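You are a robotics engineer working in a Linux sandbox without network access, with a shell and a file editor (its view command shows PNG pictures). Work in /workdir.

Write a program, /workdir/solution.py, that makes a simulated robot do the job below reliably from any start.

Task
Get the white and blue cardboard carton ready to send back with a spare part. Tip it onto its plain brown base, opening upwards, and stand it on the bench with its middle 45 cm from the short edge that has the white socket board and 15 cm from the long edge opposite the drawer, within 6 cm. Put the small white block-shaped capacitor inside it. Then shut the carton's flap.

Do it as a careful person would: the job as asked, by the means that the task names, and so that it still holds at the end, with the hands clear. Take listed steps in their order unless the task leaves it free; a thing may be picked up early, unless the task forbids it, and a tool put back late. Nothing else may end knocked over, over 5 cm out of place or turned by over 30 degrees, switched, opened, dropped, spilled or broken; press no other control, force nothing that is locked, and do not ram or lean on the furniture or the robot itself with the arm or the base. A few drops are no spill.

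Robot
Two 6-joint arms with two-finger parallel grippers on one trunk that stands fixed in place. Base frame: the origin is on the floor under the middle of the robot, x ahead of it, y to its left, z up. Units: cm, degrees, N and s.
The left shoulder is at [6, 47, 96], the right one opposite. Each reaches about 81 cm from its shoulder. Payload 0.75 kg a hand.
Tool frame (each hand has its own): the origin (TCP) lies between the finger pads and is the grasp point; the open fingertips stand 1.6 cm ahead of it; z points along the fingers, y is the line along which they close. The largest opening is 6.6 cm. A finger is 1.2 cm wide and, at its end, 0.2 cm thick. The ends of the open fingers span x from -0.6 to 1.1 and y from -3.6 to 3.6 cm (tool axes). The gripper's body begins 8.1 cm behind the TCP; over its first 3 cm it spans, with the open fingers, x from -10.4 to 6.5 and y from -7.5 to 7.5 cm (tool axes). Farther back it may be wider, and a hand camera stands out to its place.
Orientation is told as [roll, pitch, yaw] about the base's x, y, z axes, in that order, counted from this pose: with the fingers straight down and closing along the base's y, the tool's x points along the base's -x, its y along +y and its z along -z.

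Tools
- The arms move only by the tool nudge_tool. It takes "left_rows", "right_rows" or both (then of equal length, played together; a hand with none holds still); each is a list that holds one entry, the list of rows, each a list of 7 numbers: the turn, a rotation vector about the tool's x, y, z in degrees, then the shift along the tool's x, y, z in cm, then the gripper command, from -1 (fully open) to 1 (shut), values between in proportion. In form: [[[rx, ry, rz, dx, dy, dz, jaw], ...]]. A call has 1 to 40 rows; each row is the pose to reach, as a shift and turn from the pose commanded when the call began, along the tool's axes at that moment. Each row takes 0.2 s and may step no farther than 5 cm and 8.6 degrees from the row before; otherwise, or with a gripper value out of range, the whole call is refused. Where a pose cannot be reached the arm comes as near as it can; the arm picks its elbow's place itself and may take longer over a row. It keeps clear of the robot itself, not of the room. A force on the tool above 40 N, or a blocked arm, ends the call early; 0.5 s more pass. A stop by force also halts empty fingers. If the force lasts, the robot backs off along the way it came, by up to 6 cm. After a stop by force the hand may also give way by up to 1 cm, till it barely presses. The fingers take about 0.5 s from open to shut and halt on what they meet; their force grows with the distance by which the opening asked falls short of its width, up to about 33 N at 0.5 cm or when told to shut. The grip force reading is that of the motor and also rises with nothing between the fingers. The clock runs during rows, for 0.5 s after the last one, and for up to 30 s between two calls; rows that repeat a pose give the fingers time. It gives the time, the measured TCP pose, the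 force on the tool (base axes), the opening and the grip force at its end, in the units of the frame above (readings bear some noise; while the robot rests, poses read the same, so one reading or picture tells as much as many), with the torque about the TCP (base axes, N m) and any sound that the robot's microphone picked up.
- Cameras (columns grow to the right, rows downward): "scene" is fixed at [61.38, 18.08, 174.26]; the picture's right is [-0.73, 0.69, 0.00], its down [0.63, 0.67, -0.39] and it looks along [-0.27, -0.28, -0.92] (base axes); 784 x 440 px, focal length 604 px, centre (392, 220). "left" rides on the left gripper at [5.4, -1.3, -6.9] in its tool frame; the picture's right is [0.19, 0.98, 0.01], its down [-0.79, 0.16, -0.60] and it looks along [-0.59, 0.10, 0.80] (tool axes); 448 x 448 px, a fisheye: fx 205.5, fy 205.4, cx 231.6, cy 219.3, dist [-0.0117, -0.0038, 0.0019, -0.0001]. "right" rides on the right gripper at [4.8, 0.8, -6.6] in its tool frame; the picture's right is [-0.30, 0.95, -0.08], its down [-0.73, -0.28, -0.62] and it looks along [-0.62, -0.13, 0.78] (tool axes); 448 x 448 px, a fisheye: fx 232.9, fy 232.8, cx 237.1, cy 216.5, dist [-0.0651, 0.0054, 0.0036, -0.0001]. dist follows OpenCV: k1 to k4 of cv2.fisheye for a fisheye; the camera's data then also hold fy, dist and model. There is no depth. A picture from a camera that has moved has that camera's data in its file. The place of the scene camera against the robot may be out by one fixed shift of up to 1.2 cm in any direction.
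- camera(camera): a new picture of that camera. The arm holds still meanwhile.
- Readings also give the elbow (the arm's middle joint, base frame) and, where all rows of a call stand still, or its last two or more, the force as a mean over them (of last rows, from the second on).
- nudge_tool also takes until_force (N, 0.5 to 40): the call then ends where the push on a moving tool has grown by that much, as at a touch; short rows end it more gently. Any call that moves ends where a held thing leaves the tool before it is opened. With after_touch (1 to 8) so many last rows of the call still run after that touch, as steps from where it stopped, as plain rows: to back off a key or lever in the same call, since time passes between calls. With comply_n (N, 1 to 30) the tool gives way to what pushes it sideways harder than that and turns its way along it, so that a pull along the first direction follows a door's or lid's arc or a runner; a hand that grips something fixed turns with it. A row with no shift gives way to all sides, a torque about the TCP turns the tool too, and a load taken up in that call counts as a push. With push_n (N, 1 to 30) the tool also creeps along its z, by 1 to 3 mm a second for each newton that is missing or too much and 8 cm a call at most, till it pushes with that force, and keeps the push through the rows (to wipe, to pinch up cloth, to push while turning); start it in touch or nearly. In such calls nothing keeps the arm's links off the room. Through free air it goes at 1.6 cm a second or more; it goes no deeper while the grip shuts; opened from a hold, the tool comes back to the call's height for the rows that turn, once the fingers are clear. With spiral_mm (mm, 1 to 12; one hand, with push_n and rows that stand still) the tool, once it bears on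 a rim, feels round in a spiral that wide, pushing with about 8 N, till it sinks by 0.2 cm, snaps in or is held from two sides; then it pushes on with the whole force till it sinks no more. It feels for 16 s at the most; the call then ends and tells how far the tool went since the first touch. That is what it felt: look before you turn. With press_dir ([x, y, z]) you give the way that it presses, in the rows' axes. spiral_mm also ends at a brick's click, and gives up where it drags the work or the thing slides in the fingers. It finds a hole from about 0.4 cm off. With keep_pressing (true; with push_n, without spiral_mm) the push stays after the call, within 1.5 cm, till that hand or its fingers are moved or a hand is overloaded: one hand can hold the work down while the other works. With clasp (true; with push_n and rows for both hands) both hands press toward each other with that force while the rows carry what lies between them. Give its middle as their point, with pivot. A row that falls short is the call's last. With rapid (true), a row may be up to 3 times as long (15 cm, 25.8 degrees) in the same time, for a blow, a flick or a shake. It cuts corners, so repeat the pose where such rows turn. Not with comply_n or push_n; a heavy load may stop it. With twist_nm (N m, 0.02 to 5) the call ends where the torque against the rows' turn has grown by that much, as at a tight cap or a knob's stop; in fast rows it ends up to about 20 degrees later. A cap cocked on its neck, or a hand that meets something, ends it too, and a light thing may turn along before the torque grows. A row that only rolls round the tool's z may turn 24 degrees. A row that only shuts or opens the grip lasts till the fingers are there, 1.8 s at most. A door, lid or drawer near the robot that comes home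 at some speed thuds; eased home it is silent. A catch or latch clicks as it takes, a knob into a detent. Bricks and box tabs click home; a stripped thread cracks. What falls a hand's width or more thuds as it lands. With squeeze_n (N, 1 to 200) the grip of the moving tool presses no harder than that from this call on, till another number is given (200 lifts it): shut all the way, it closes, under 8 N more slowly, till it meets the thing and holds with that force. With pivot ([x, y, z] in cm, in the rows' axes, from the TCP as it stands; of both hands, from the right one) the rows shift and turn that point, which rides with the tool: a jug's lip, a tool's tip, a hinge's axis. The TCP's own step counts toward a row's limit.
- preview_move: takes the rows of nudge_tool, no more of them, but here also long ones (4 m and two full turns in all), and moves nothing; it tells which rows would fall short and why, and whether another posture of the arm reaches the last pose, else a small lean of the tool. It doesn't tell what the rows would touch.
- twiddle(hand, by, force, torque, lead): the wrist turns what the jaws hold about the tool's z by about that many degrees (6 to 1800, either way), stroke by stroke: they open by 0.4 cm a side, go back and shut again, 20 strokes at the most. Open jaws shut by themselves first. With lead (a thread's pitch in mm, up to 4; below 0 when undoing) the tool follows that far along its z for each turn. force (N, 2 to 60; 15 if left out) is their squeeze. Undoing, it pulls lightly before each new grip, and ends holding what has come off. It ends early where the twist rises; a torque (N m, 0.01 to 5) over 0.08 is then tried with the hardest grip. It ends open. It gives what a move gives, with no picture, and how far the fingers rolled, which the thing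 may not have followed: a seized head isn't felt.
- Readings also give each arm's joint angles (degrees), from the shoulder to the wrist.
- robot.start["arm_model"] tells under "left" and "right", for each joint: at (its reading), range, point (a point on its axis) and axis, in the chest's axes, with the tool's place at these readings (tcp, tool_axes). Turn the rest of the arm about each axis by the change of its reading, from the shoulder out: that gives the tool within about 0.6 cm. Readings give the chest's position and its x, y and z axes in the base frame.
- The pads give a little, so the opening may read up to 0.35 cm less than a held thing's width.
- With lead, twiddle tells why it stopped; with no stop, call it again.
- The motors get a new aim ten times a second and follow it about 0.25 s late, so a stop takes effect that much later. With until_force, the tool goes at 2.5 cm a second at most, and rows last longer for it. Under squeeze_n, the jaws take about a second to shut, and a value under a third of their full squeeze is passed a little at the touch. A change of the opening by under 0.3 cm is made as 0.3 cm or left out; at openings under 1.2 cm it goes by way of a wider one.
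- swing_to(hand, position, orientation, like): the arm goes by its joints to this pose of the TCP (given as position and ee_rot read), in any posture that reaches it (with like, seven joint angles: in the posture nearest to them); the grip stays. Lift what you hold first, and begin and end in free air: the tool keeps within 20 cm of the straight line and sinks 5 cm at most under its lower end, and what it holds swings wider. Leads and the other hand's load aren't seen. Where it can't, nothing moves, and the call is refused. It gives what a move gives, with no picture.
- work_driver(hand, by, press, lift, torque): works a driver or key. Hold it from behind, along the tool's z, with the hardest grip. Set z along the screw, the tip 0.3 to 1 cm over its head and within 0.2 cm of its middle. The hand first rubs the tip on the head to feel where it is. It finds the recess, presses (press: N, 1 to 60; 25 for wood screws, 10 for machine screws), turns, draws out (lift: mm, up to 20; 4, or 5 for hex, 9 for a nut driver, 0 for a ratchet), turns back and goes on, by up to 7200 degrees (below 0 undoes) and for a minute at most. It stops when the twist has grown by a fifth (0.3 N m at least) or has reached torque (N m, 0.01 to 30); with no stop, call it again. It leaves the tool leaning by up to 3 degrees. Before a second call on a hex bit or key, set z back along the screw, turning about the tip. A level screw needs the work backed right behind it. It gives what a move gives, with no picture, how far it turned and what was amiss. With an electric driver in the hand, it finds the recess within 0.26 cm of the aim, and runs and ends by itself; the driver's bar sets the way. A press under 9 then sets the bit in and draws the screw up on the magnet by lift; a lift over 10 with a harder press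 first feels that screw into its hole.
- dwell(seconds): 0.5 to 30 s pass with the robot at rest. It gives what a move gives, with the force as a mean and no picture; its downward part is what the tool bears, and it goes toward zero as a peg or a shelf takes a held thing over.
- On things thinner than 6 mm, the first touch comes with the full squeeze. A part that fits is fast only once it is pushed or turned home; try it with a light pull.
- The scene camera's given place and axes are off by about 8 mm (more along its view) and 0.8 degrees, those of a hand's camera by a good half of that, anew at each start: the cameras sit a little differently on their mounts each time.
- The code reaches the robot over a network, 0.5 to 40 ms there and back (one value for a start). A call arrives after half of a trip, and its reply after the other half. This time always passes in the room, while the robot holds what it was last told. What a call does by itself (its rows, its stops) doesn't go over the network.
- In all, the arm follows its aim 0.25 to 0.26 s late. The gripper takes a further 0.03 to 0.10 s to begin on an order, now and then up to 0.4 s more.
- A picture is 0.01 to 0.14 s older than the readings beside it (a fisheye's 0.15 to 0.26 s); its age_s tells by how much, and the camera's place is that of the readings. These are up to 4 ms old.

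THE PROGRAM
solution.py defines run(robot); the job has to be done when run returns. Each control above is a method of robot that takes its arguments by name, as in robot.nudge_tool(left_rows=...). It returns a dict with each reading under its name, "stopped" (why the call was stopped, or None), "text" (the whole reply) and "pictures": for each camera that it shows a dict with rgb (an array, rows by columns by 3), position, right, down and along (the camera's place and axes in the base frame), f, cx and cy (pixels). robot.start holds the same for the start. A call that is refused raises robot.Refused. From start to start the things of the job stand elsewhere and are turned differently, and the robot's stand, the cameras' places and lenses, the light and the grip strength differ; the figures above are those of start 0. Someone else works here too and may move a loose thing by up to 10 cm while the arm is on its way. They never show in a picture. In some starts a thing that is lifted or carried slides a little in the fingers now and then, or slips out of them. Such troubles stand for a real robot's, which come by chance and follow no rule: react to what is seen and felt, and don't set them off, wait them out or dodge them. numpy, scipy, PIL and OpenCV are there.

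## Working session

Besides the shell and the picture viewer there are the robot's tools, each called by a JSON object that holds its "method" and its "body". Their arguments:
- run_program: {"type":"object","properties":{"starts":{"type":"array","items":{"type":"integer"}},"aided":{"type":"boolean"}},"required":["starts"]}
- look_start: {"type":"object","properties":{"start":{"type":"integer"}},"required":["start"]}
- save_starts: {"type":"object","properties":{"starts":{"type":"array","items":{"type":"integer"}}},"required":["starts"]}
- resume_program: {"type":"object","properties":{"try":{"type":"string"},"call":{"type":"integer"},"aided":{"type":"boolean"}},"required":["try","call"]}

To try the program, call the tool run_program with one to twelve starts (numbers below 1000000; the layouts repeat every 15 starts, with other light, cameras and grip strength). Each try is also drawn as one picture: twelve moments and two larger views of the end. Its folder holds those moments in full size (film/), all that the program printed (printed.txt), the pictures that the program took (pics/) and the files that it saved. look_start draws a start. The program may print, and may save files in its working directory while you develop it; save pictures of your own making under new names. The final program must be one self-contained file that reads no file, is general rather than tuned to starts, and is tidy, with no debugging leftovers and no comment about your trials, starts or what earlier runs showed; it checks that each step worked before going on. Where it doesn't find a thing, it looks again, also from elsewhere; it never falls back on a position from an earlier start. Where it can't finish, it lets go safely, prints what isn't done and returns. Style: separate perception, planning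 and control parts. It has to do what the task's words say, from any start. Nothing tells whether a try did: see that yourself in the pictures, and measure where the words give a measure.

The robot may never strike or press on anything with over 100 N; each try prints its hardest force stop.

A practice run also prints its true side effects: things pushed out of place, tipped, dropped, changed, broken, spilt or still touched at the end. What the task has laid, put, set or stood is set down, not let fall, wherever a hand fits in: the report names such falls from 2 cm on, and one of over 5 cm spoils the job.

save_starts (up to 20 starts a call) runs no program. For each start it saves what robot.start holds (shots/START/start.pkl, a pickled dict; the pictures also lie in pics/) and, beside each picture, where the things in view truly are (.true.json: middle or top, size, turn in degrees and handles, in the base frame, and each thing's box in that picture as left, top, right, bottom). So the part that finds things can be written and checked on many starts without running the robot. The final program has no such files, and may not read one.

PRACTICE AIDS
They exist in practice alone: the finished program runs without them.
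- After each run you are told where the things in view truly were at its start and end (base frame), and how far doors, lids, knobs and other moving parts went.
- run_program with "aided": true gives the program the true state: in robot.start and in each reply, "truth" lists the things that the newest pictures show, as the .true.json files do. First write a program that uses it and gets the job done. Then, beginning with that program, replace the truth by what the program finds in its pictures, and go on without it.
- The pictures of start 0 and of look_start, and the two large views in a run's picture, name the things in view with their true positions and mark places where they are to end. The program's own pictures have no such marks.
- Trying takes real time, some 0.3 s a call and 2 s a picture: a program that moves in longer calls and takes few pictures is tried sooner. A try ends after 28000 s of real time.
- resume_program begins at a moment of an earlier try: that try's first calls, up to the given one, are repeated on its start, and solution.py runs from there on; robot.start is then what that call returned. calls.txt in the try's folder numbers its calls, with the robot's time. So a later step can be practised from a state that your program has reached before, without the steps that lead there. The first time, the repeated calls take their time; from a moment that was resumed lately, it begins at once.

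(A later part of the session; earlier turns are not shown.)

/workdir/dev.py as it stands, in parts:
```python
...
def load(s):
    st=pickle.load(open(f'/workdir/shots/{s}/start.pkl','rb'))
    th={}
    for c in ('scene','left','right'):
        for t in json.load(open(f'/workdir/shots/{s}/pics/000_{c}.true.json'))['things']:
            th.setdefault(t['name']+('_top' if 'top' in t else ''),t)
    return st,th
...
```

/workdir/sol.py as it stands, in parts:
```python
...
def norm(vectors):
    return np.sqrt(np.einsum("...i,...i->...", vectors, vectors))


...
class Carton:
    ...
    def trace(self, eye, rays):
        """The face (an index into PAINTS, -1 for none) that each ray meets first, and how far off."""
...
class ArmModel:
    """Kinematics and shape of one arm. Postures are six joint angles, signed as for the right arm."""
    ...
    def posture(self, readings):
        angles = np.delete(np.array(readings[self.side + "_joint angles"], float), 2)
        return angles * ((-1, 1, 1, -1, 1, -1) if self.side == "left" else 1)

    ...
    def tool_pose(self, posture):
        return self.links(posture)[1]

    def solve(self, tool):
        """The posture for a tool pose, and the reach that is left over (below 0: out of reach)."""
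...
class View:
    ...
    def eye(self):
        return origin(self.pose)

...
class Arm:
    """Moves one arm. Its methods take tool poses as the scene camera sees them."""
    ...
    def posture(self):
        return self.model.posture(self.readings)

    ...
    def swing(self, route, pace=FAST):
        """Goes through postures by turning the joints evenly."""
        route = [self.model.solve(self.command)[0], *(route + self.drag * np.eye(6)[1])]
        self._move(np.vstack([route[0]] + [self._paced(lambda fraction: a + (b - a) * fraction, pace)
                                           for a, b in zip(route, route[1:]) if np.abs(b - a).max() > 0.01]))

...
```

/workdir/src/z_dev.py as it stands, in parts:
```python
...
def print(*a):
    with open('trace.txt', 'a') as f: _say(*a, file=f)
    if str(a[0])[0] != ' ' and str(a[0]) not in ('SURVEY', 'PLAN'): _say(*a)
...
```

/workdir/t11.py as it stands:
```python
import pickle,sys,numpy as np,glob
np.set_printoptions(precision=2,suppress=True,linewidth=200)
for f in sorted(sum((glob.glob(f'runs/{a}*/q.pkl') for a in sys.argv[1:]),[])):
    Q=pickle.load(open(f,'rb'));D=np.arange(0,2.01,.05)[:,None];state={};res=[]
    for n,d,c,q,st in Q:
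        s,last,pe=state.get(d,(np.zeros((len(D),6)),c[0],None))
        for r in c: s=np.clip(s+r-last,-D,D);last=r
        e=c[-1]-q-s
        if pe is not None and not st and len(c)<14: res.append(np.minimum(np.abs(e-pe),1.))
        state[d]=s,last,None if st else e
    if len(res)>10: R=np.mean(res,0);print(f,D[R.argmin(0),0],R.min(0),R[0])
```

```bash
cd /workdir && cut -c1-260 runs/016_start0/trace.txt | head -150
```

```text
  1 go.swing l 17 t 3.9 [ 19.1  47.3 118.6] F [ 6. -2. 12.] w 6.59 
  2 go.swing r 17 t 7.9 [ 18.9 -47.5 118.6] F [ 6.  3. 12.] w 6.59 
PLAN take a look left 0.0 z [ 0.3 -0.1 -0.9]
  4 go.swing l 18 t 14.9 [ 34.2  36.6 116.9] F [-10.   6. -10.] w 6.59 
  5 go.swing l 15 t 18.5 [ 38.5  15.4 109.8] F [-11.  12.  -8.] w 6.59 
  6 go.swing l 6 t 20.2 [ 45.3   6.2 102.6] F [-18.  19. -10.] w 6.59 
  refit 2 [ 93.  73.  97. 100.] [46.2  4.6 79.3] tilt 0.3 flap 81.6 | true low 75.8 tilt 0.2 flap 81.7 err [-0.  -0.5  1.4][ 0.4 -0.6 -0. ] mis [2.  1.2 1.5] [0.  0.6 0.4]
  bench 2 (array([22.4,  4.3, 75.8]), np.float64(0.25))
  9 go.swing l 19 t 25.3 [ 34.8  34.5 117.5] F [13. -6. 10.] w 6.59 
  10 go.swing l 16 t 29.0 [ 20.2  46.9 118.9] F [ 7. -2. 10.] w 6.59 
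  11 go.swing l 2 t 29.9 [ 19.2  47.2 118.7] F [ 7. -2. 11.] w 6.59 
  cap 3 1.65 True [ 48.9 -10.6  76.7] [0. 0. 1.] err [-0.2  0.8  0. ] yaw -4 tilt 0
SURVEY 3 [46.2  4.6 79.3] tilt 0.2 flap 81.5 | true low 75.8 tilt 0.2 flap 81.7 err [-0.  -0.4  1.3][ 0.4 -0.6 -0. ] bench 75.8 miss 26.5 cup [ 7.  14.6] filled False
PLAN carry the carton right 0.9 z [-0.5 -0.2 -0.8]
  13 approach_carton.grip r 3 t 34.2 [ 18.9 -47.4 118.6] F [ 5. -4. 12.] w 4.0 
  14 go.swing r 28 t 40.5 [35.7 -0.5 93.9] F [-10. -24.  -3.] w 4.0 
  refit 5 [ 98. 100. 100.  72.] [46.2  4.6 79.3] tilt 0.4 flap 82.0 | true low 75.8 tilt 0.2 flap 81.7 err [-0.2 -0.6  1.3][ 0.4 -0.6  0. ] mis [-0.7 -0.2  0.5] [ 0.7 -0.9 -0.4]
  17 approach_carton.glide r 10 t 43.5 [40.  -0.5 88.2] F [2. 7. 6.] w 4.0 
  refit 7 [97. 85. 99. 54.] [46.2  4.6 79.3] tilt 0.3 flap 81.7 | true low 75.8 tilt 0.2 flap 81.7 err [-0.  -0.5  1.4][ 0.4 -0.6  0. ] mis [-0.6  0.4  0.5] [ 0.9 -0.9 -0.2]
  20 settle.glide r 3 t 45.0 [39.8 -1.3 86.5] F [12. 25. -2.] w 4.0 
  21 settle.glide r 3 t 46.1 [39.8 -1.1 87.8] F [13. 25. -4.] w 4.0 
  22 stand_carton.glide r 10 t 48.7 [40.9 -1.4 82.4] F [2. 6. 5.] w 4.0 
  refit 9 [98. 81. 98. 37.] [46.2  4.6 79.3] tilt 0.3 flap 81.6 | true low 75.8 tilt 0.2 flap 81.7 err [ 0.  -0.4  1.4][ 0.4 -0.6  0. ] mis [-0.5 -0.4  0.4] [ 1.1 -0.8 -0.5]
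  25 stand_carton.grip r 3 t 50.5 [41.  -1.5 82.3] F [-3. -4.  4.] w 0.01 
  26 stand_carton.glide r 5 t 52.0 [40.9 -1.8 84.3] F [ 6. 12. -8.] w 0.01 
  refit 11 [ 97.  76. 100.  23.] [46.2  4.3 83.1] tilt 11.9 flap 82.7 | true low 77.8 tilt 11.5 flap 82.8 err [ 0.2 -0.3  1.2][ 0.5 -0.6  0.3] mis [-0.7 -0.2  0.6] [ 1.1 -0.9 -0.1]
  29 stand_carton.glide r 27 t 58.3 [ 59.3 -20.1  85. ] F [-25. -16.  -0.] w 0.01 
  refit 13 [99. 79. 98. 24.] [ 64.2 -13.6  81.5] tilt 1.8 flap 82.4 | true low 77.7 tilt 1.0 flap 82.8 err [0.8 0.3 1.2][ 0.6 -0.   0.3] mis [0.6 0.7 0.6] [ 1.  -0.4 -0.3]
  32 stand_carton.glide r 3 t 59.8 [ 59.9 -20.9  85. ] F [-2. -1.  5.] w 0.01 
  refit 15 [99. 80. 98. 30.] [ 64.9 -14.5  81.5] tilt 0.6 flap 82.2 | true low 77.6 tilt 0.6 flap 82.8 err [1.1 0.1 1.4][ 0.6 -0.   0.4] mis [0.7 1.4 0.6] [ 1.1 -0.4 -0.1]
  35 touch.glide r 3 t 61.3 [ 60.  -21.2  83.8] F [6. 4. 6.] w 0.01 
  36 touch.glide r 3 t 62.5 [ 60.  -21.2  83.6] F [6. 4. 4.] w 0.01 
  37 touch.glide r 3 t 63.6 [ 60.  -21.2  83.3] F [5. 4. 6.] w 0.01 
  38 touch.glide r 3 t 64.7 [ 60.  -21.2  83.1] F [1. 1. 6.] w 0.01 
  39 touch.glide r 3 t 65.9 [ 60.1 -21.2  83.1] F [6. 4. 9.] w 0.01 
  40 touch.glide r 3 t 67.0 [ 60.2 -21.2  83.1] F [-3. -2. 10.] w 0.01 
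  41 set_carton_down.grip r 3 t 68.7 [ 60.1 -21.2  83.1] F [-16. -11.  -0.] w 4.0 
  42 go.glide r 10 t 71.3 [ 57.7 -19.5  88.1] F [21. 15. -4.] w 4.0 
  43 go.swing r 23 t 76.6 [ 19.  -47.3 118.8] F [ 7.  3. 10.] w 4.0 
  cap 16 1.59 True [ 48.9 -10.6  76.7] [0. 0. 1.] err [-0.4  0.4  0. ] yaw -4 tilt 0
SURVEY 16 [ 65.2 -15.   79.3] tilt 0.3 flap 82.9 | true low 75.8 tilt 0.2 flap 82.7 err [ 0.1 -0.3  1.2][ 0.6 -0.2 -0. ] bench 75.8 miss 3.5 cup [ 7.  14.6] filled False
PLAN open the flap wider right 0.7 z [-0.7 -0.3 -0.7]
  45 approach_carton.grip r 3 t 79.3 [ 19.  -47.3 118.8] F [5. 3. 6.] w 0.0 
  46 go.swing r 23 t 84.5 [ 51.2 -29.4 104.6] F [-12.  -9.  -3.] w 0.0 
  47 go.swing r 8 t 86.7 [ 60.6 -16.4  97.7] F [-18. -16.  -2.] w 0.0 
  refit 18 [ 99.  91. 100.  50.] [ 65.2 -14.9  79.3] tilt 0.3 flap 83.0 | true low 75.8 tilt 0.2 flap 82.7 err [ 0.1 -0.4  1.3][ 0.6 -0.1 -0. ] mis [0.3 0.5 0.7] [ 0.8 -1.1 -0.3]
  50 approach_carton.glide r 9 t 89.4 [ 63.8 -13.9  90.9] F [-20. -16.   2.] w 0.0 
  refit 20 [ 99.  80. 100.  53.] [ 65.2 -15.   79.3] tilt 0.4 flap 83.0 | true low 75.8 tilt 0.2 flap 82.7 err [ 0.1 -0.4  1.2][ 0.6 -0.2 -0. ] mis [-0.1  0.8  0.1] [ 0.8 -0.9 -0.2]
  53 widen_flap.glide r 17 t 93.8 [ 69.5 -18.2  90.8] F [-28. -19.   0.] w 0.0 
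  54 settle.glide r 3 t 94.9 [ 69.3 -18.4  90.1] F [30. 21. -4.] w 0.0 
  55 settle.glide r 3 t 96.0 [ 69.5 -18.6  91.3] F [29. 20. -2.] w 0.0 
  56 widen_flap.glide r 3 t 97.1 [ 67.5 -17.2  91.9] F [10.  6. -6.] w 0.0 
  57 go.glide r 6 t 98.9 [ 66.3 -16.4  94.7] F [ 2.  1. -8.] w 0.0 
  58 go.swing r 23 t 104.2 [ 26.9 -47.6 119.4] F [ 8.  2. 11.] w 0.0 
  59 go.swing r 4 t 105.5 [ 19.2 -47.2 118.8] F [ 7.  2. 10.] w 0.0 
  cap 21 1.61 True [ 48.9 -10.6  76.7] [0. 0. 1.] err [-0.4  0.4  0. ] yaw -4 tilt 0
SURVEY 21 [ 65.3 -15.   79.2] tilt 0.2 flap 115.2 | true low 75.8 tilt 0.2 flap 115.9 err [ 0.1 -0.2  1.2][ 0.7 -0.2 -0.1] bench 75.8 miss 3.5 cup [ 7.  14.6] filled False
  drop 0.9
PLAN take the capacitor right 0.0 z [-0.  0. -1.]
  61 go.swing r 25 t 112.6 [ 48.1 -10.2  89.3] F [-21. -20.  -2.] w 0.0 
  62 take_capacitor.grip r 3 t 114.3 [ 48.2 -10.1  89.2] F [-23. -21.  -4.] w 5.33 
  cap 22 1.75 True [ 48.9 -10.7  76.7] [0. 0. 1.] err [-0.4  0.2  0. ] yaw -4 tilt 0
  gauge 22 1.94 True [ 49.  -10.9  76.4] [0. 0. 1.] err [-0.3  0.1 -0.3] yaw -1 tilt 0
PLAN take the capacitor right 0.0 z [-0.  0. -1.]
  64 take_capacitor.glide r 7 t 117.2 [ 48.5 -10.   81.5] F [5. 4. 5.] w 5.33 
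  cap 23 0.67 False [54.9 -9.4 77. ] [0. 1. 0.] err [-1.4  0.6  0.3] yaw -123 tilt 0
  gauge 23 0.70 False [55.6 -9.4 76.7] [0. 1. 0.] err [-0.7  0.6  0. ] yaw -129 tilt 0
Setback: the capacitor is not where it was seen.
  66 go.glide r 3 t 119.3 [ 48.1 -10.3  81.6] F [10. 10. -5.] w 5.33 
  67 go.swing r 28 t 125.5 [ 19.1 -47.3 118.7] F [ 8.  4. 10.] w 5.33 
  cap 24 1.51 True [55.8 -9.3 76.7] [0. 0. 1.] err [-0.5  0.6  0. ] yaw -3 tilt 0
SURVEY 24 [ 65.3 -15.   79.2] tilt 0.2 flap 115.2 | true low 75.8 tilt 0.2 flap 115.9 err [ 0.1 -0.2  1.2][ 0.7 -0.2 -0.1] bench 75.8 miss 3.5 cup [ 7.  14.6] filled False
  drop 0.9
PLAN take the capacitor right 0.9 z [-0.  -0.2 -1. ]
  69 go.swing r 26 t 132.8 [53.2 -9.9 89.2] F [-24. -19.  -2.] w 5.33 
  cap 25 1.95 True [55.9 -9.9 76.7] [0. 0. 1.] err [-0.4  0.   0. ] yaw -3 tilt 0
  gauge 25 1.99 True [55.8 -9.9 77. ] [0. 0. 1.] err [-0.4  0.1  0.3] yaw 0 tilt 0
PLAN take the capacitor right 0.9 z [-0.  -0.2 -1. ]
  71 take_capacitor.glide r 7 t 135.7 [55.  -9.  81.9] F [-6. -5.  4.] w 5.33 
  cap 26 1.44 True [55.8 -9.9 76.7] [0. 0. 1.] err [-0.5  0.1  0. ] yaw -3 tilt 0
  gauge 26 1.61 True [ 55.8 -10.   76.4] [0. 0. 1.] err [-0.5 -0.  -0.3] yaw 0 tilt 0
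PLAN take the capacitor right 0.8 z [-0.  -0.2 -1. ]
  73 take_capacitor.glide r 3 t 137.7 [55.2 -9.5 81.7] F [16. 13.  1.] w 5.33 
  74 settle.glide r 3 t 138.9 [55.  -9.7 81.2] F [26. 19. -4.] w 5.33 
  75 touch.glide r 4 t 140.2 [55.  -9.7 79.4] F [6. 4. 6.] w 5.33 
  76 touch.glide r 3 t 141.3 [54.9 -9.6 79.1] F [6. 3. 4.] w 5.33 
  77 touch.glide r 3 t 142.5 [54.9 -9.6 78.8] F [6. 4. 5.] w 5.33 
  78 touch.glide r 3 t 143.6 [54.8 -9.7 78.3] F [-4. -5.  5.] w 5.33 
  79 touch.glide r 3 t 144.7 [54.8 -9.7 78. ] F [-5. -5.  4.] w 5.35 
  80 touch.glide r 3 t 145.9 [54.8 -9.7 78. ] F [-5. -5.  7.] w 5.38 
  81 touch.glide r 3 t 147.0 [54.9 -9.6 78. ] F [-2. -3. 11.] w 5.4 
  82 take_capacitor.grip r 3 t 148.3 [54.9 -9.6 77.7] F [-2. -2.  7.] w 2.31 
  83 take_capacitor.glide r 7 t 150.2 [54.6 -9.7 80.5] F [-4. -3. -8.] w 2.31 
  drop 0.7
PLAN reach into the carton right 0.7 z [-0.3 -0.4 -0.9]
  84 go.glide r 3 t 151.8 [54.7 -9.6 81.4] F [11.  8. -7.] w 2.31 
  85 go.swing r 32 t 157.3 [62.1 -7.5 86. ] F [8. 6. 1.] w 2.3 stopped in row 24 (right hand): the force on the tool passed its limit at 40 N (the readings are from after the stop) stops so far: 1, the hardest at 40 N
Setback: stopped in row 24 (right hand): the force on the tool passed its limit at 40 N (the readings are from after the stop); the commanded pose is now the measured one.
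  86 go.glide r 5 t 158.3 [61.4 -7.6 85.9] F [-30. -22.  -2.] w 2.3 stopped in row 3 (right hand): the force on the tool passed its limit at 40 N (the readings are from after the stop) stops so far: 2, the hardest at 40 N
Setback: stopped in row 3 (right hand): the force on the tool passed its limit at 40 N (the readings are from after the stop); the commanded pose is now the measured one.
  87 go.glide r 5 t 159.5 [60.7 -8.1 85.3] F [-29. -22.  -1.] w 2.3 stopped in row 3 (right hand): the force on the tool passed its limit at 40 N (the readings are from after the stop) stops so far: 3, the hardest at 40 N
Setback: stopped in row 3 (right hand): the force on the tool passed its limit at 40 N (the readings are from after the stop); the commanded pose is now the measured one.
  88 go.glide r 5 t 160.7 [60.  -8.3 85.2] F [-4. -3.  2.] w 2.3 stopped in row 4 (right hand): the force on the tool passed its limit at 40 N (the readings are from after the stop) stops so far: 4, the hardest at 40 N
Setback: stopped in row 4 (right hand): the force on the tool passed its limit at 40 N (the readings are from after the stop); the commanded pose is now the measured one.
  89 go.glide r 5 t 162.3 [58.5 -8.8 86.3] F [30. 21. -1.] w 2.3  stops so far: 4, the hardest at 40 N
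  90 go.swing r 19 t 166.7 [55.4 -9.6 81.7] F [5. 4. 4.] w 2.3  stops so far: 4, the hardest at 40 N
  91 touch.glide r 5 t 168.3 [54.9 -9.6 78.8] F [ 1. -0.  4.] w 2.3  stops so far: 4, the hardest at 40 N
  92 touch.glide r 3 t 169.4 [54.9 -9.7 78.5] F [-1. -4.  6.] w 2.28  stops so far: 4, the hardest at 40 N
  93 touch.glide r 3 t 170.5 [54.8 -9.6 78.1] F [-3. -3.  4.] w 2.28  stops so far: 4, the hardest at 40 N
  94 touch.glide r 3 t 171.7 [54.8 -9.5 78. ] F [4. 3. 4.] w 2.28  stops so far: 4, the hardest at 40 N
  95 touch.glide r 3 t 172.8 [54.9 -9.5 77.7] F [4. 2. 5.] w 2.28  stops so far: 4, the hardest at 40 N
  96 touch.glide r 3 t 173.9 [54.9 -9.5 77.7] F [-12. -10.  10.] w 2.28  stops so far: 4, the hardest at 40 N
  97 give_up_capacitor.grip r 3 t 176.1 [55.  -9.4 77.9] F [-9. -6. -0.] w 4.23  stops so far: 4, the hardest at 40 N
  98 go.glide r 8 t 178.2 [54.5 -9.8 81.1] F [-3. -2. -8.] w 4.28  stops so far: 4, the hardest at 40 N
  99 go.swing r 25 t 183.9 [ 19.1 -47.4 118.7] F [ 7.  2. 10.] w 4.28  stops so far: 4, the hardest at 40 N
  cap 27 1.60 True [55.1 -9.6 76.7] [0. 0. 1.] err [-0.6  0.5  0. ] yaw -3 tilt 0
SURVEY 27 [ 65.3 -15.   79.3] tilt 0.2 flap 115.2 | true low 75.8 tilt 0.2 flap 115.9 err [ 0.1 -0.2  1.2][ 0.7 -0.2 -0. ] bench 75.8 miss 3.5 cup [ 7.  14.6] filled False
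  drop 0.9
PLAN take the capacitor right 0.7 z [-0.  -0.2 -1. ]
  101 go.swing r 26 t 191.3 [ 52.8 -10.3  89.5] F [-21. -17.  -2.] w 4.28  stops so far: 4, the hardest at 40 N
  102 take_capacitor.grip r 3 t 192.6 [ 53.  -10.3  89.5] F [-3. -2.  3.] w 5.38  stops so far: 4, the hardest at 40 N
  cap 28 1.88 True [ 55.2 -10.   76.7] [0. 0. 1.] err [-0.5  0.1  0. ] yaw -3 tilt 0
  gauge 28 1.93 True [ 55.1 -10.   77. ] [0. 0. 1.] err [-0.5  0.1  0.3] yaw 0 tilt 0
PLAN take the capacitor right 0.7 z [-0.  -0.2 -1. ]
  104 take_capacitor.glide r 7 t 195.5 [54.  -9.3 81.8] F [-23. -18.   1.] w 5.38  stops so far: 4, the hardest at 40 N
  cap 29 1.47 True [ 55.1 -10.   76.7] [0. 0. 1.] err [-0.5  0.1  0. ] yaw -3 tilt 0
  gauge 29 1.72 True [ 55.3 -10.1  76.4] [0. 0. 1.] err [-0.3 -0.  -0.3] yaw 0 tilt 0
PLAN take the capacitor right 0.7 z [-0.  -0.2 -1. ]
  106 take_capacitor.glide r 3 t 197.6 [54.5 -9.5 81.4] F [-26. -18.   1.] w 5.38  stops so far: 4, the hardest at 40 N
  107 touch.glide r 5 t 199.2 [54.7 -9.4 79.4] F [6. 5. 4.] w 5.38  stops so far: 4, the hardest at 40 N
  108 touch.glide r 3 t 200.3 [54.7 -9.4 79.1] F [7. 5. 5.] w 5.38  stops so far: 4, the hardest at 40 N
  109 touch.glide r 3 t 201.4 [54.8 -9.4 78.8] F [3. 3. 5.] w 5.38  stops so far: 4, the hardest at 40 N
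  110 touch.glide r 3 t 202.5 [54.7 -9.4 78.4] F [4. 3. 5.] w 5.38  stops so far: 4, the hardest at 40 N
  111 touch.glide r 3 t 203.7 [54.7 -9.4 78.1] F [1. 2. 5.] w 5.38  stops so far: 4, the hardest at 40 N
  112 touch.glide r 3 t 204.8 [54.8 -9.4 78. ] F [12. 11.  8.] w 5.39  stops so far: 4, the hardest at 40 N
  113 touch.glide r 3 t 205.9 [54.8 -9.4 78. ] F [ 9.  8. 11.] w 5.43  stops so far: 4, the hardest at 40 N
  114 take_capacitor.grip r 3 t 207.3 [54.8 -9.4 77.7] F [ 9.  8. 10.] w 2.3  stops so far: 4, the hardest at 40 N
  115 take_capacitor.glide r 7 t 209.2 [ 54.1 -10.   80.6] F [ -3.  -3. -10.] w 2.3  stops so far: 4, the hardest at 40 N
  drop 0.7
PLAN reach into the carton right 0.7 z [-0.3 -0.4 -0.9]
  116 go.glide r 3 t 210.8 [ 54.1 -10.   81.3] F [-4. -3. -9.] w 2.3  stops so far: 4, the hardest at 40 N
  117 go.swing r 32 t 216.1 [61.8 -7.8 86.5] F [15. 10.  3.] w 2.3 stopped in row 24 (right hand): the force on the tool passed its limit at 40 N (the readings are from after the stop) stops so far: 5, the hardest at 40 N
Setback: stopped in row 24 (right hand): the force on the tool passed its limit at 40 N (the readings are from after the stop); the commanded pose is now the measured one.
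  118 go.glide r 4 t 217.2 [61.1 -8.1 86.5] F [-27. -21.  -1.] w 2.3 stopped in row 3 (right hand): the force on the tool passed its limit at 40 N (the readings are from after the stop) stops so far: 6, the hardest at 40 N
Setback: stopped in row 3 (right hand): the force on the tool passed its limit at 40 N (the readings are from after the stop); the commanded pose is now the measured one.
  119 go.glide r 4 t 218.4 [60.6 -8.6 86.5] F [-27. -20.  -0.] w 2.3 stopped in row 4 (right hand): the force on the tool passed its limit at 40 N (the readings are from after the stop) stops so far: 7, the hardest at 40 N
Setback: stopped in row 4 (right hand): the force on the tool passed its limit at 40 N (the readings are from after the stop); the commanded pose is now the measured one.
  120 go.glide r 3 t 219.6 [60.2 -8.1 87.2] F [-3. -3. -5.] w 2.3  stops so far: 7, the hardest at 40 N
  121 go.swing r 18 t 223.9 [54.8 -9.7 80.7] F [27. 20. -6.] w 2.3  stops so far: 7, the hardest at 40 N
  122 touch.glide r 4 t 225.2 [54.3 -9.7 78.9] F [17. 13. -0.] w 2.28  stops so far: 7, the hardest at 40 N
```

View /workdir/runs/016_start0/film.png

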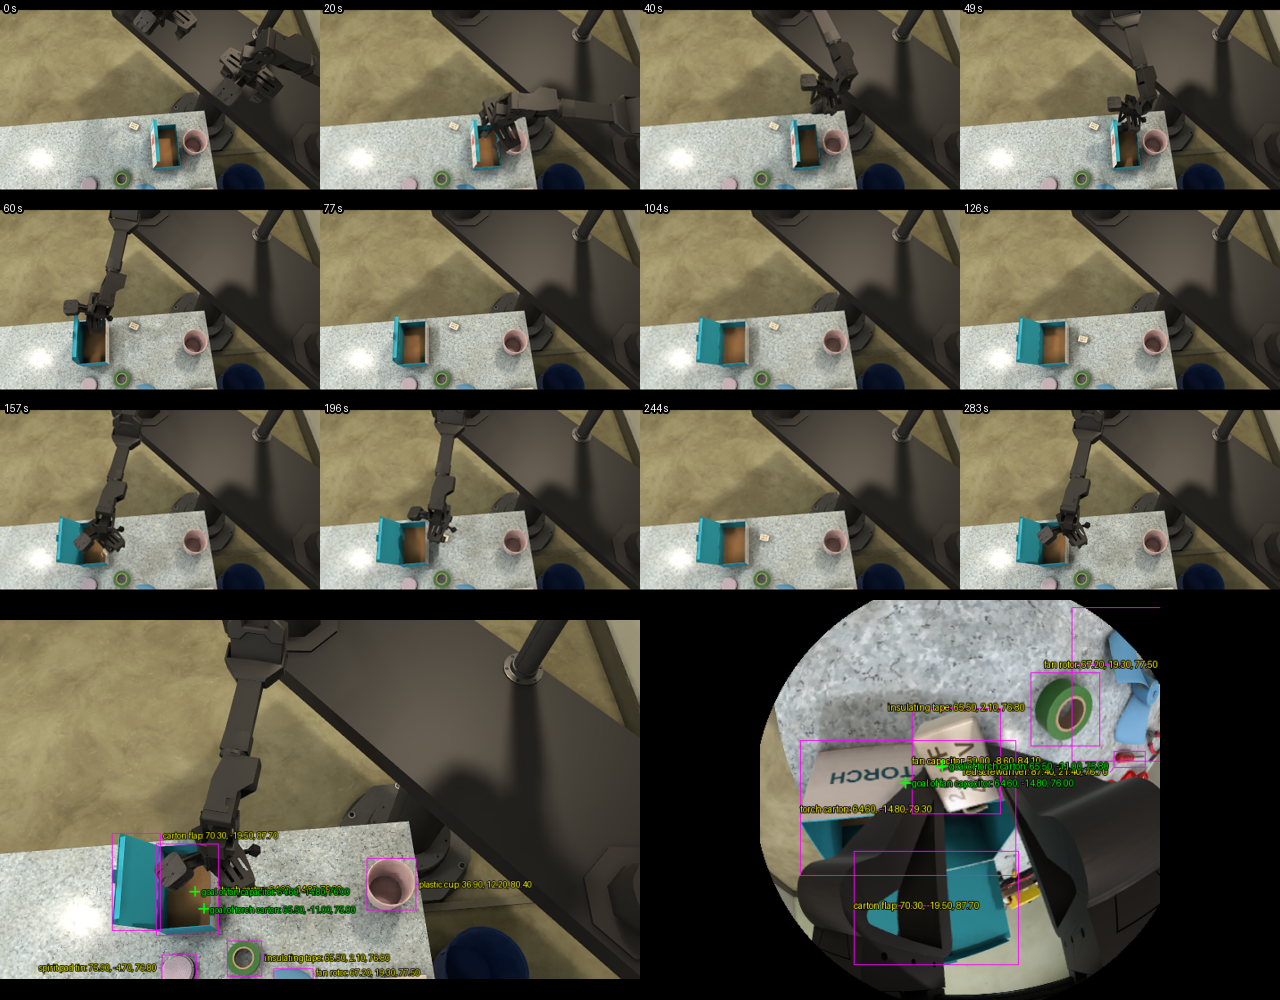

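```bash
cd /workdir && ls runs | tail -12; ls runs/016_start0; head -c 1500 runs/016_start0/calls.txt; cat > t14.py <<'E'
from dev import *
import sol as S,re
np.set_printoptions(precision=1,suppress=True,linewidth=200)
import matplotlib; matplotlib.use('Agg')
E
python t14.py; python - <<'E'
import pickle,re,glob,numpy as np,sys
sys.path.insert(0,'/workdir')
import sol as S
np.set_printoptions(precision=1,suppress=True,linewidth=200)
m=S.ArmModel('right',np.array([6,-47,96.]),np.eye(4))
rows=[]
for d in sorted(glob.glob('/workdir/runs/01[3-6]*')):
    try: Q=pickle.load(open(d+'/q.pkl','rb'))
    except: continue
    F={}
    for l in open(d+'/trace.txt'):
        r=re.match(r'\s+(\d+) \S+ [lr] \d+ t .* F \[(.*?)\]',l)
        if r: F[int(r[1])]=np.array(r[2].split(),float)
    for n,side,cmd,q,st in Q:
        if n in F: rows.append((d[-11:],n,q[2],m.solve(m.tool_pose(q))[1],np.linalg.norm(F[n]),bool(st),cmd[:,2].min()))
import collections
for d in sorted(set(r[0] for r in rows)):
    o=[]
    for lo,hi in ((0,25),(25,30),(30,35),(35,40),(40,45),(45,50),(50,60),(60,70),(70,90),(90,180)):
        x=[r[4] for r in rows if r[0]==d and lo<=r[2]<hi]; s=sum(r[5] for r in rows if r[0]==d and lo<=r[2]<hi)
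        o.append(f'{lo}:{max(x):.0f}'+('*%d'%s if s else '') if x else '')
    print(d,*o)
for q in (25,30,35,40,45,50,60): print(q,m.solve(m.tool_pose(np.array([0,0,q,0,30,0.])))[1])
E
```

```text
012_start0
012_start3
013_start1
013_start9
014_start1
015_start10
015_start13
015_start14
015_start9
016_start0
016_start14
016_start9
calls.txt
film
film.png
log.pkl
pics
printed.txt
q.pkl
solution.py
trace.txt
1 3.9 s nudge_tool
2 7.9 s nudge_tool
3 7.9 s camera
4 14.9 s nudge_tool
5 18.5 s nudge_tool
6 20.2 s nudge_tool
7 20.2 s camera
8 20.4 s camera
9 25.3 s nudge_tool
10 29.0 s nudge_tool
11 29.9 s nudge_tool
12 30.0 s camera
13 34.2 s nudge_tool
14 40.5 s nudge_tool
15 40.5 s camera
16 40.7 s camera
17 43.5 s nudge_tool
18 43.5 s camera
19 43.6 s camera
20 45.0 s nudge_tool
21 46.1 s nudge_tool
22 48.7 s nudge_tool
23 48.7 s camera
24 48.9 s camera
25 50.5 s nudge_tool
26 52.0 s nudge_tool
27 52.0 s camera
28 52.2 s camera
29 58.3 s nudge_tool
30 58.3 s camera
31 58.5 s camera
32 59.8 s nudge_tool
33 59.8 s camera
34 60.0 s camera
35 61.3 s nudge_tool
36 62.5 s nudge_tool
37 63.6 s nudge_tool
38 64.7 s nudge_tool
39 65.9 s nudge_tool
40 67.0 s nudge_tool
41 68.7 s nudge_tool
42 71.3 s nudge_tool
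43 76.6 s nudge_tool
44 76.6 s camera
45 79.3 s nudge_tool
46 84.5 s nudge_tool
47 86.7 s nudge_tool
48 86.7 s camera
49 86.8 s camera
50 89.4 s nudge_tool
51 89.4 s camera
52 89.6 s camera
53 93.8 s nudge_tool
54 94.9 s nudge_tool
55 96.0 s nudge_tool
56 97.1 s nudge_tool
57 98.9 s nudge_tool
58 104.2 s nudge_tool
59 105.5 s nudge_tool
60 105.5 s camera
61 112.6 s nudge_tool
62 114.3 s nudge_tool
63 114.3 s camera
64 117.2 s nudge_tool
65 117.2 s camera
66 119.3 s nudge_tool
67 125.5 s nudge_tool
68 125.6 s camera
69 132.8 s nudge_tool
70 132.9 s camera
71 135.7 s nudge_tool
72 135.7 s camera
73 137.7 s nudge_tool
74 138.9 s nudge_tool
75 140.2 s nudge_tool
76 141.3 s nudge_tool
77 14/013_start1  25:19 30:28 35:35 40:30 45:30 50:24*1 60:24*2 70:23 90:15*1
/013_start9        60:20 70:17 90:14
/015_start9        60:20 70:17 90:14
/016_start0  25:19*3 30:37*4 35:36*3 40:37*1 45:37 50:34 60:28 70:18 90:15
/016_start9   30:37  40:35 45:33 50:28 60:24 70:22 90:18
015_start10         70:22 90:21
015_start13       50:24 60:21 70:21 90:18
015_start14    35:35 40:37 45:29 50:29 60:25 70:24 90:17
016_start14    35:7  45:34 50:28 60:25 70:21 90:15
25 0.4318648722799878
30 0.8041034771763407
35 1.2901442230157656
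40 1.889061616960518
45 2.5997152192825936
50 3.420751805769406
60 5.3875128990642125Traceback (most recent call last):
  File "/workdir/t14.py", line 4, in <module>
    import matplotlib; matplotlib.use('Agg')
    ^^^^^^^^^^^^^^^^^
ModuleNotFoundError: No module named 'matplotlib'
```

```bash
cd /workdir && rm t14.py; python t11.py 2>&1 | tail -8; cat > exp/reach.py <<'E'

def run(robot):
    np.set_printoptions(precision=1, suppress=True, linewidth=220)
    arm = Arm(robot, 'right')
    def P(e): return np.array([[20., 62 - e / 2, e, 0, 100 - e / 2, 0]])
    arm.swing(P(80))
    for pace, steps in ((arm.SLOW, (60, 50, 45, 40, 35, 30, 25, 30, 35, 40, 45, 50, 60, 80)), (arm.FAST, (25, 80))):
        o = []
        for e in steps:
            s = ''
            try: arm.swing(P(e), pace)
            except Setback as x: s = '*'
            o.append('%.0f:%.0f%s' % (arm.posture[2], norm(np.array(arm.readings['right_force'])), s))
            if e == 50: o.append(str((arm.model.solve(arm.command)[0] - arm.posture)[[1, 2, 4]]))
        print(*o)
E
cat sol.py exp/reach.py > solution.py
```

```text
(no output)
```

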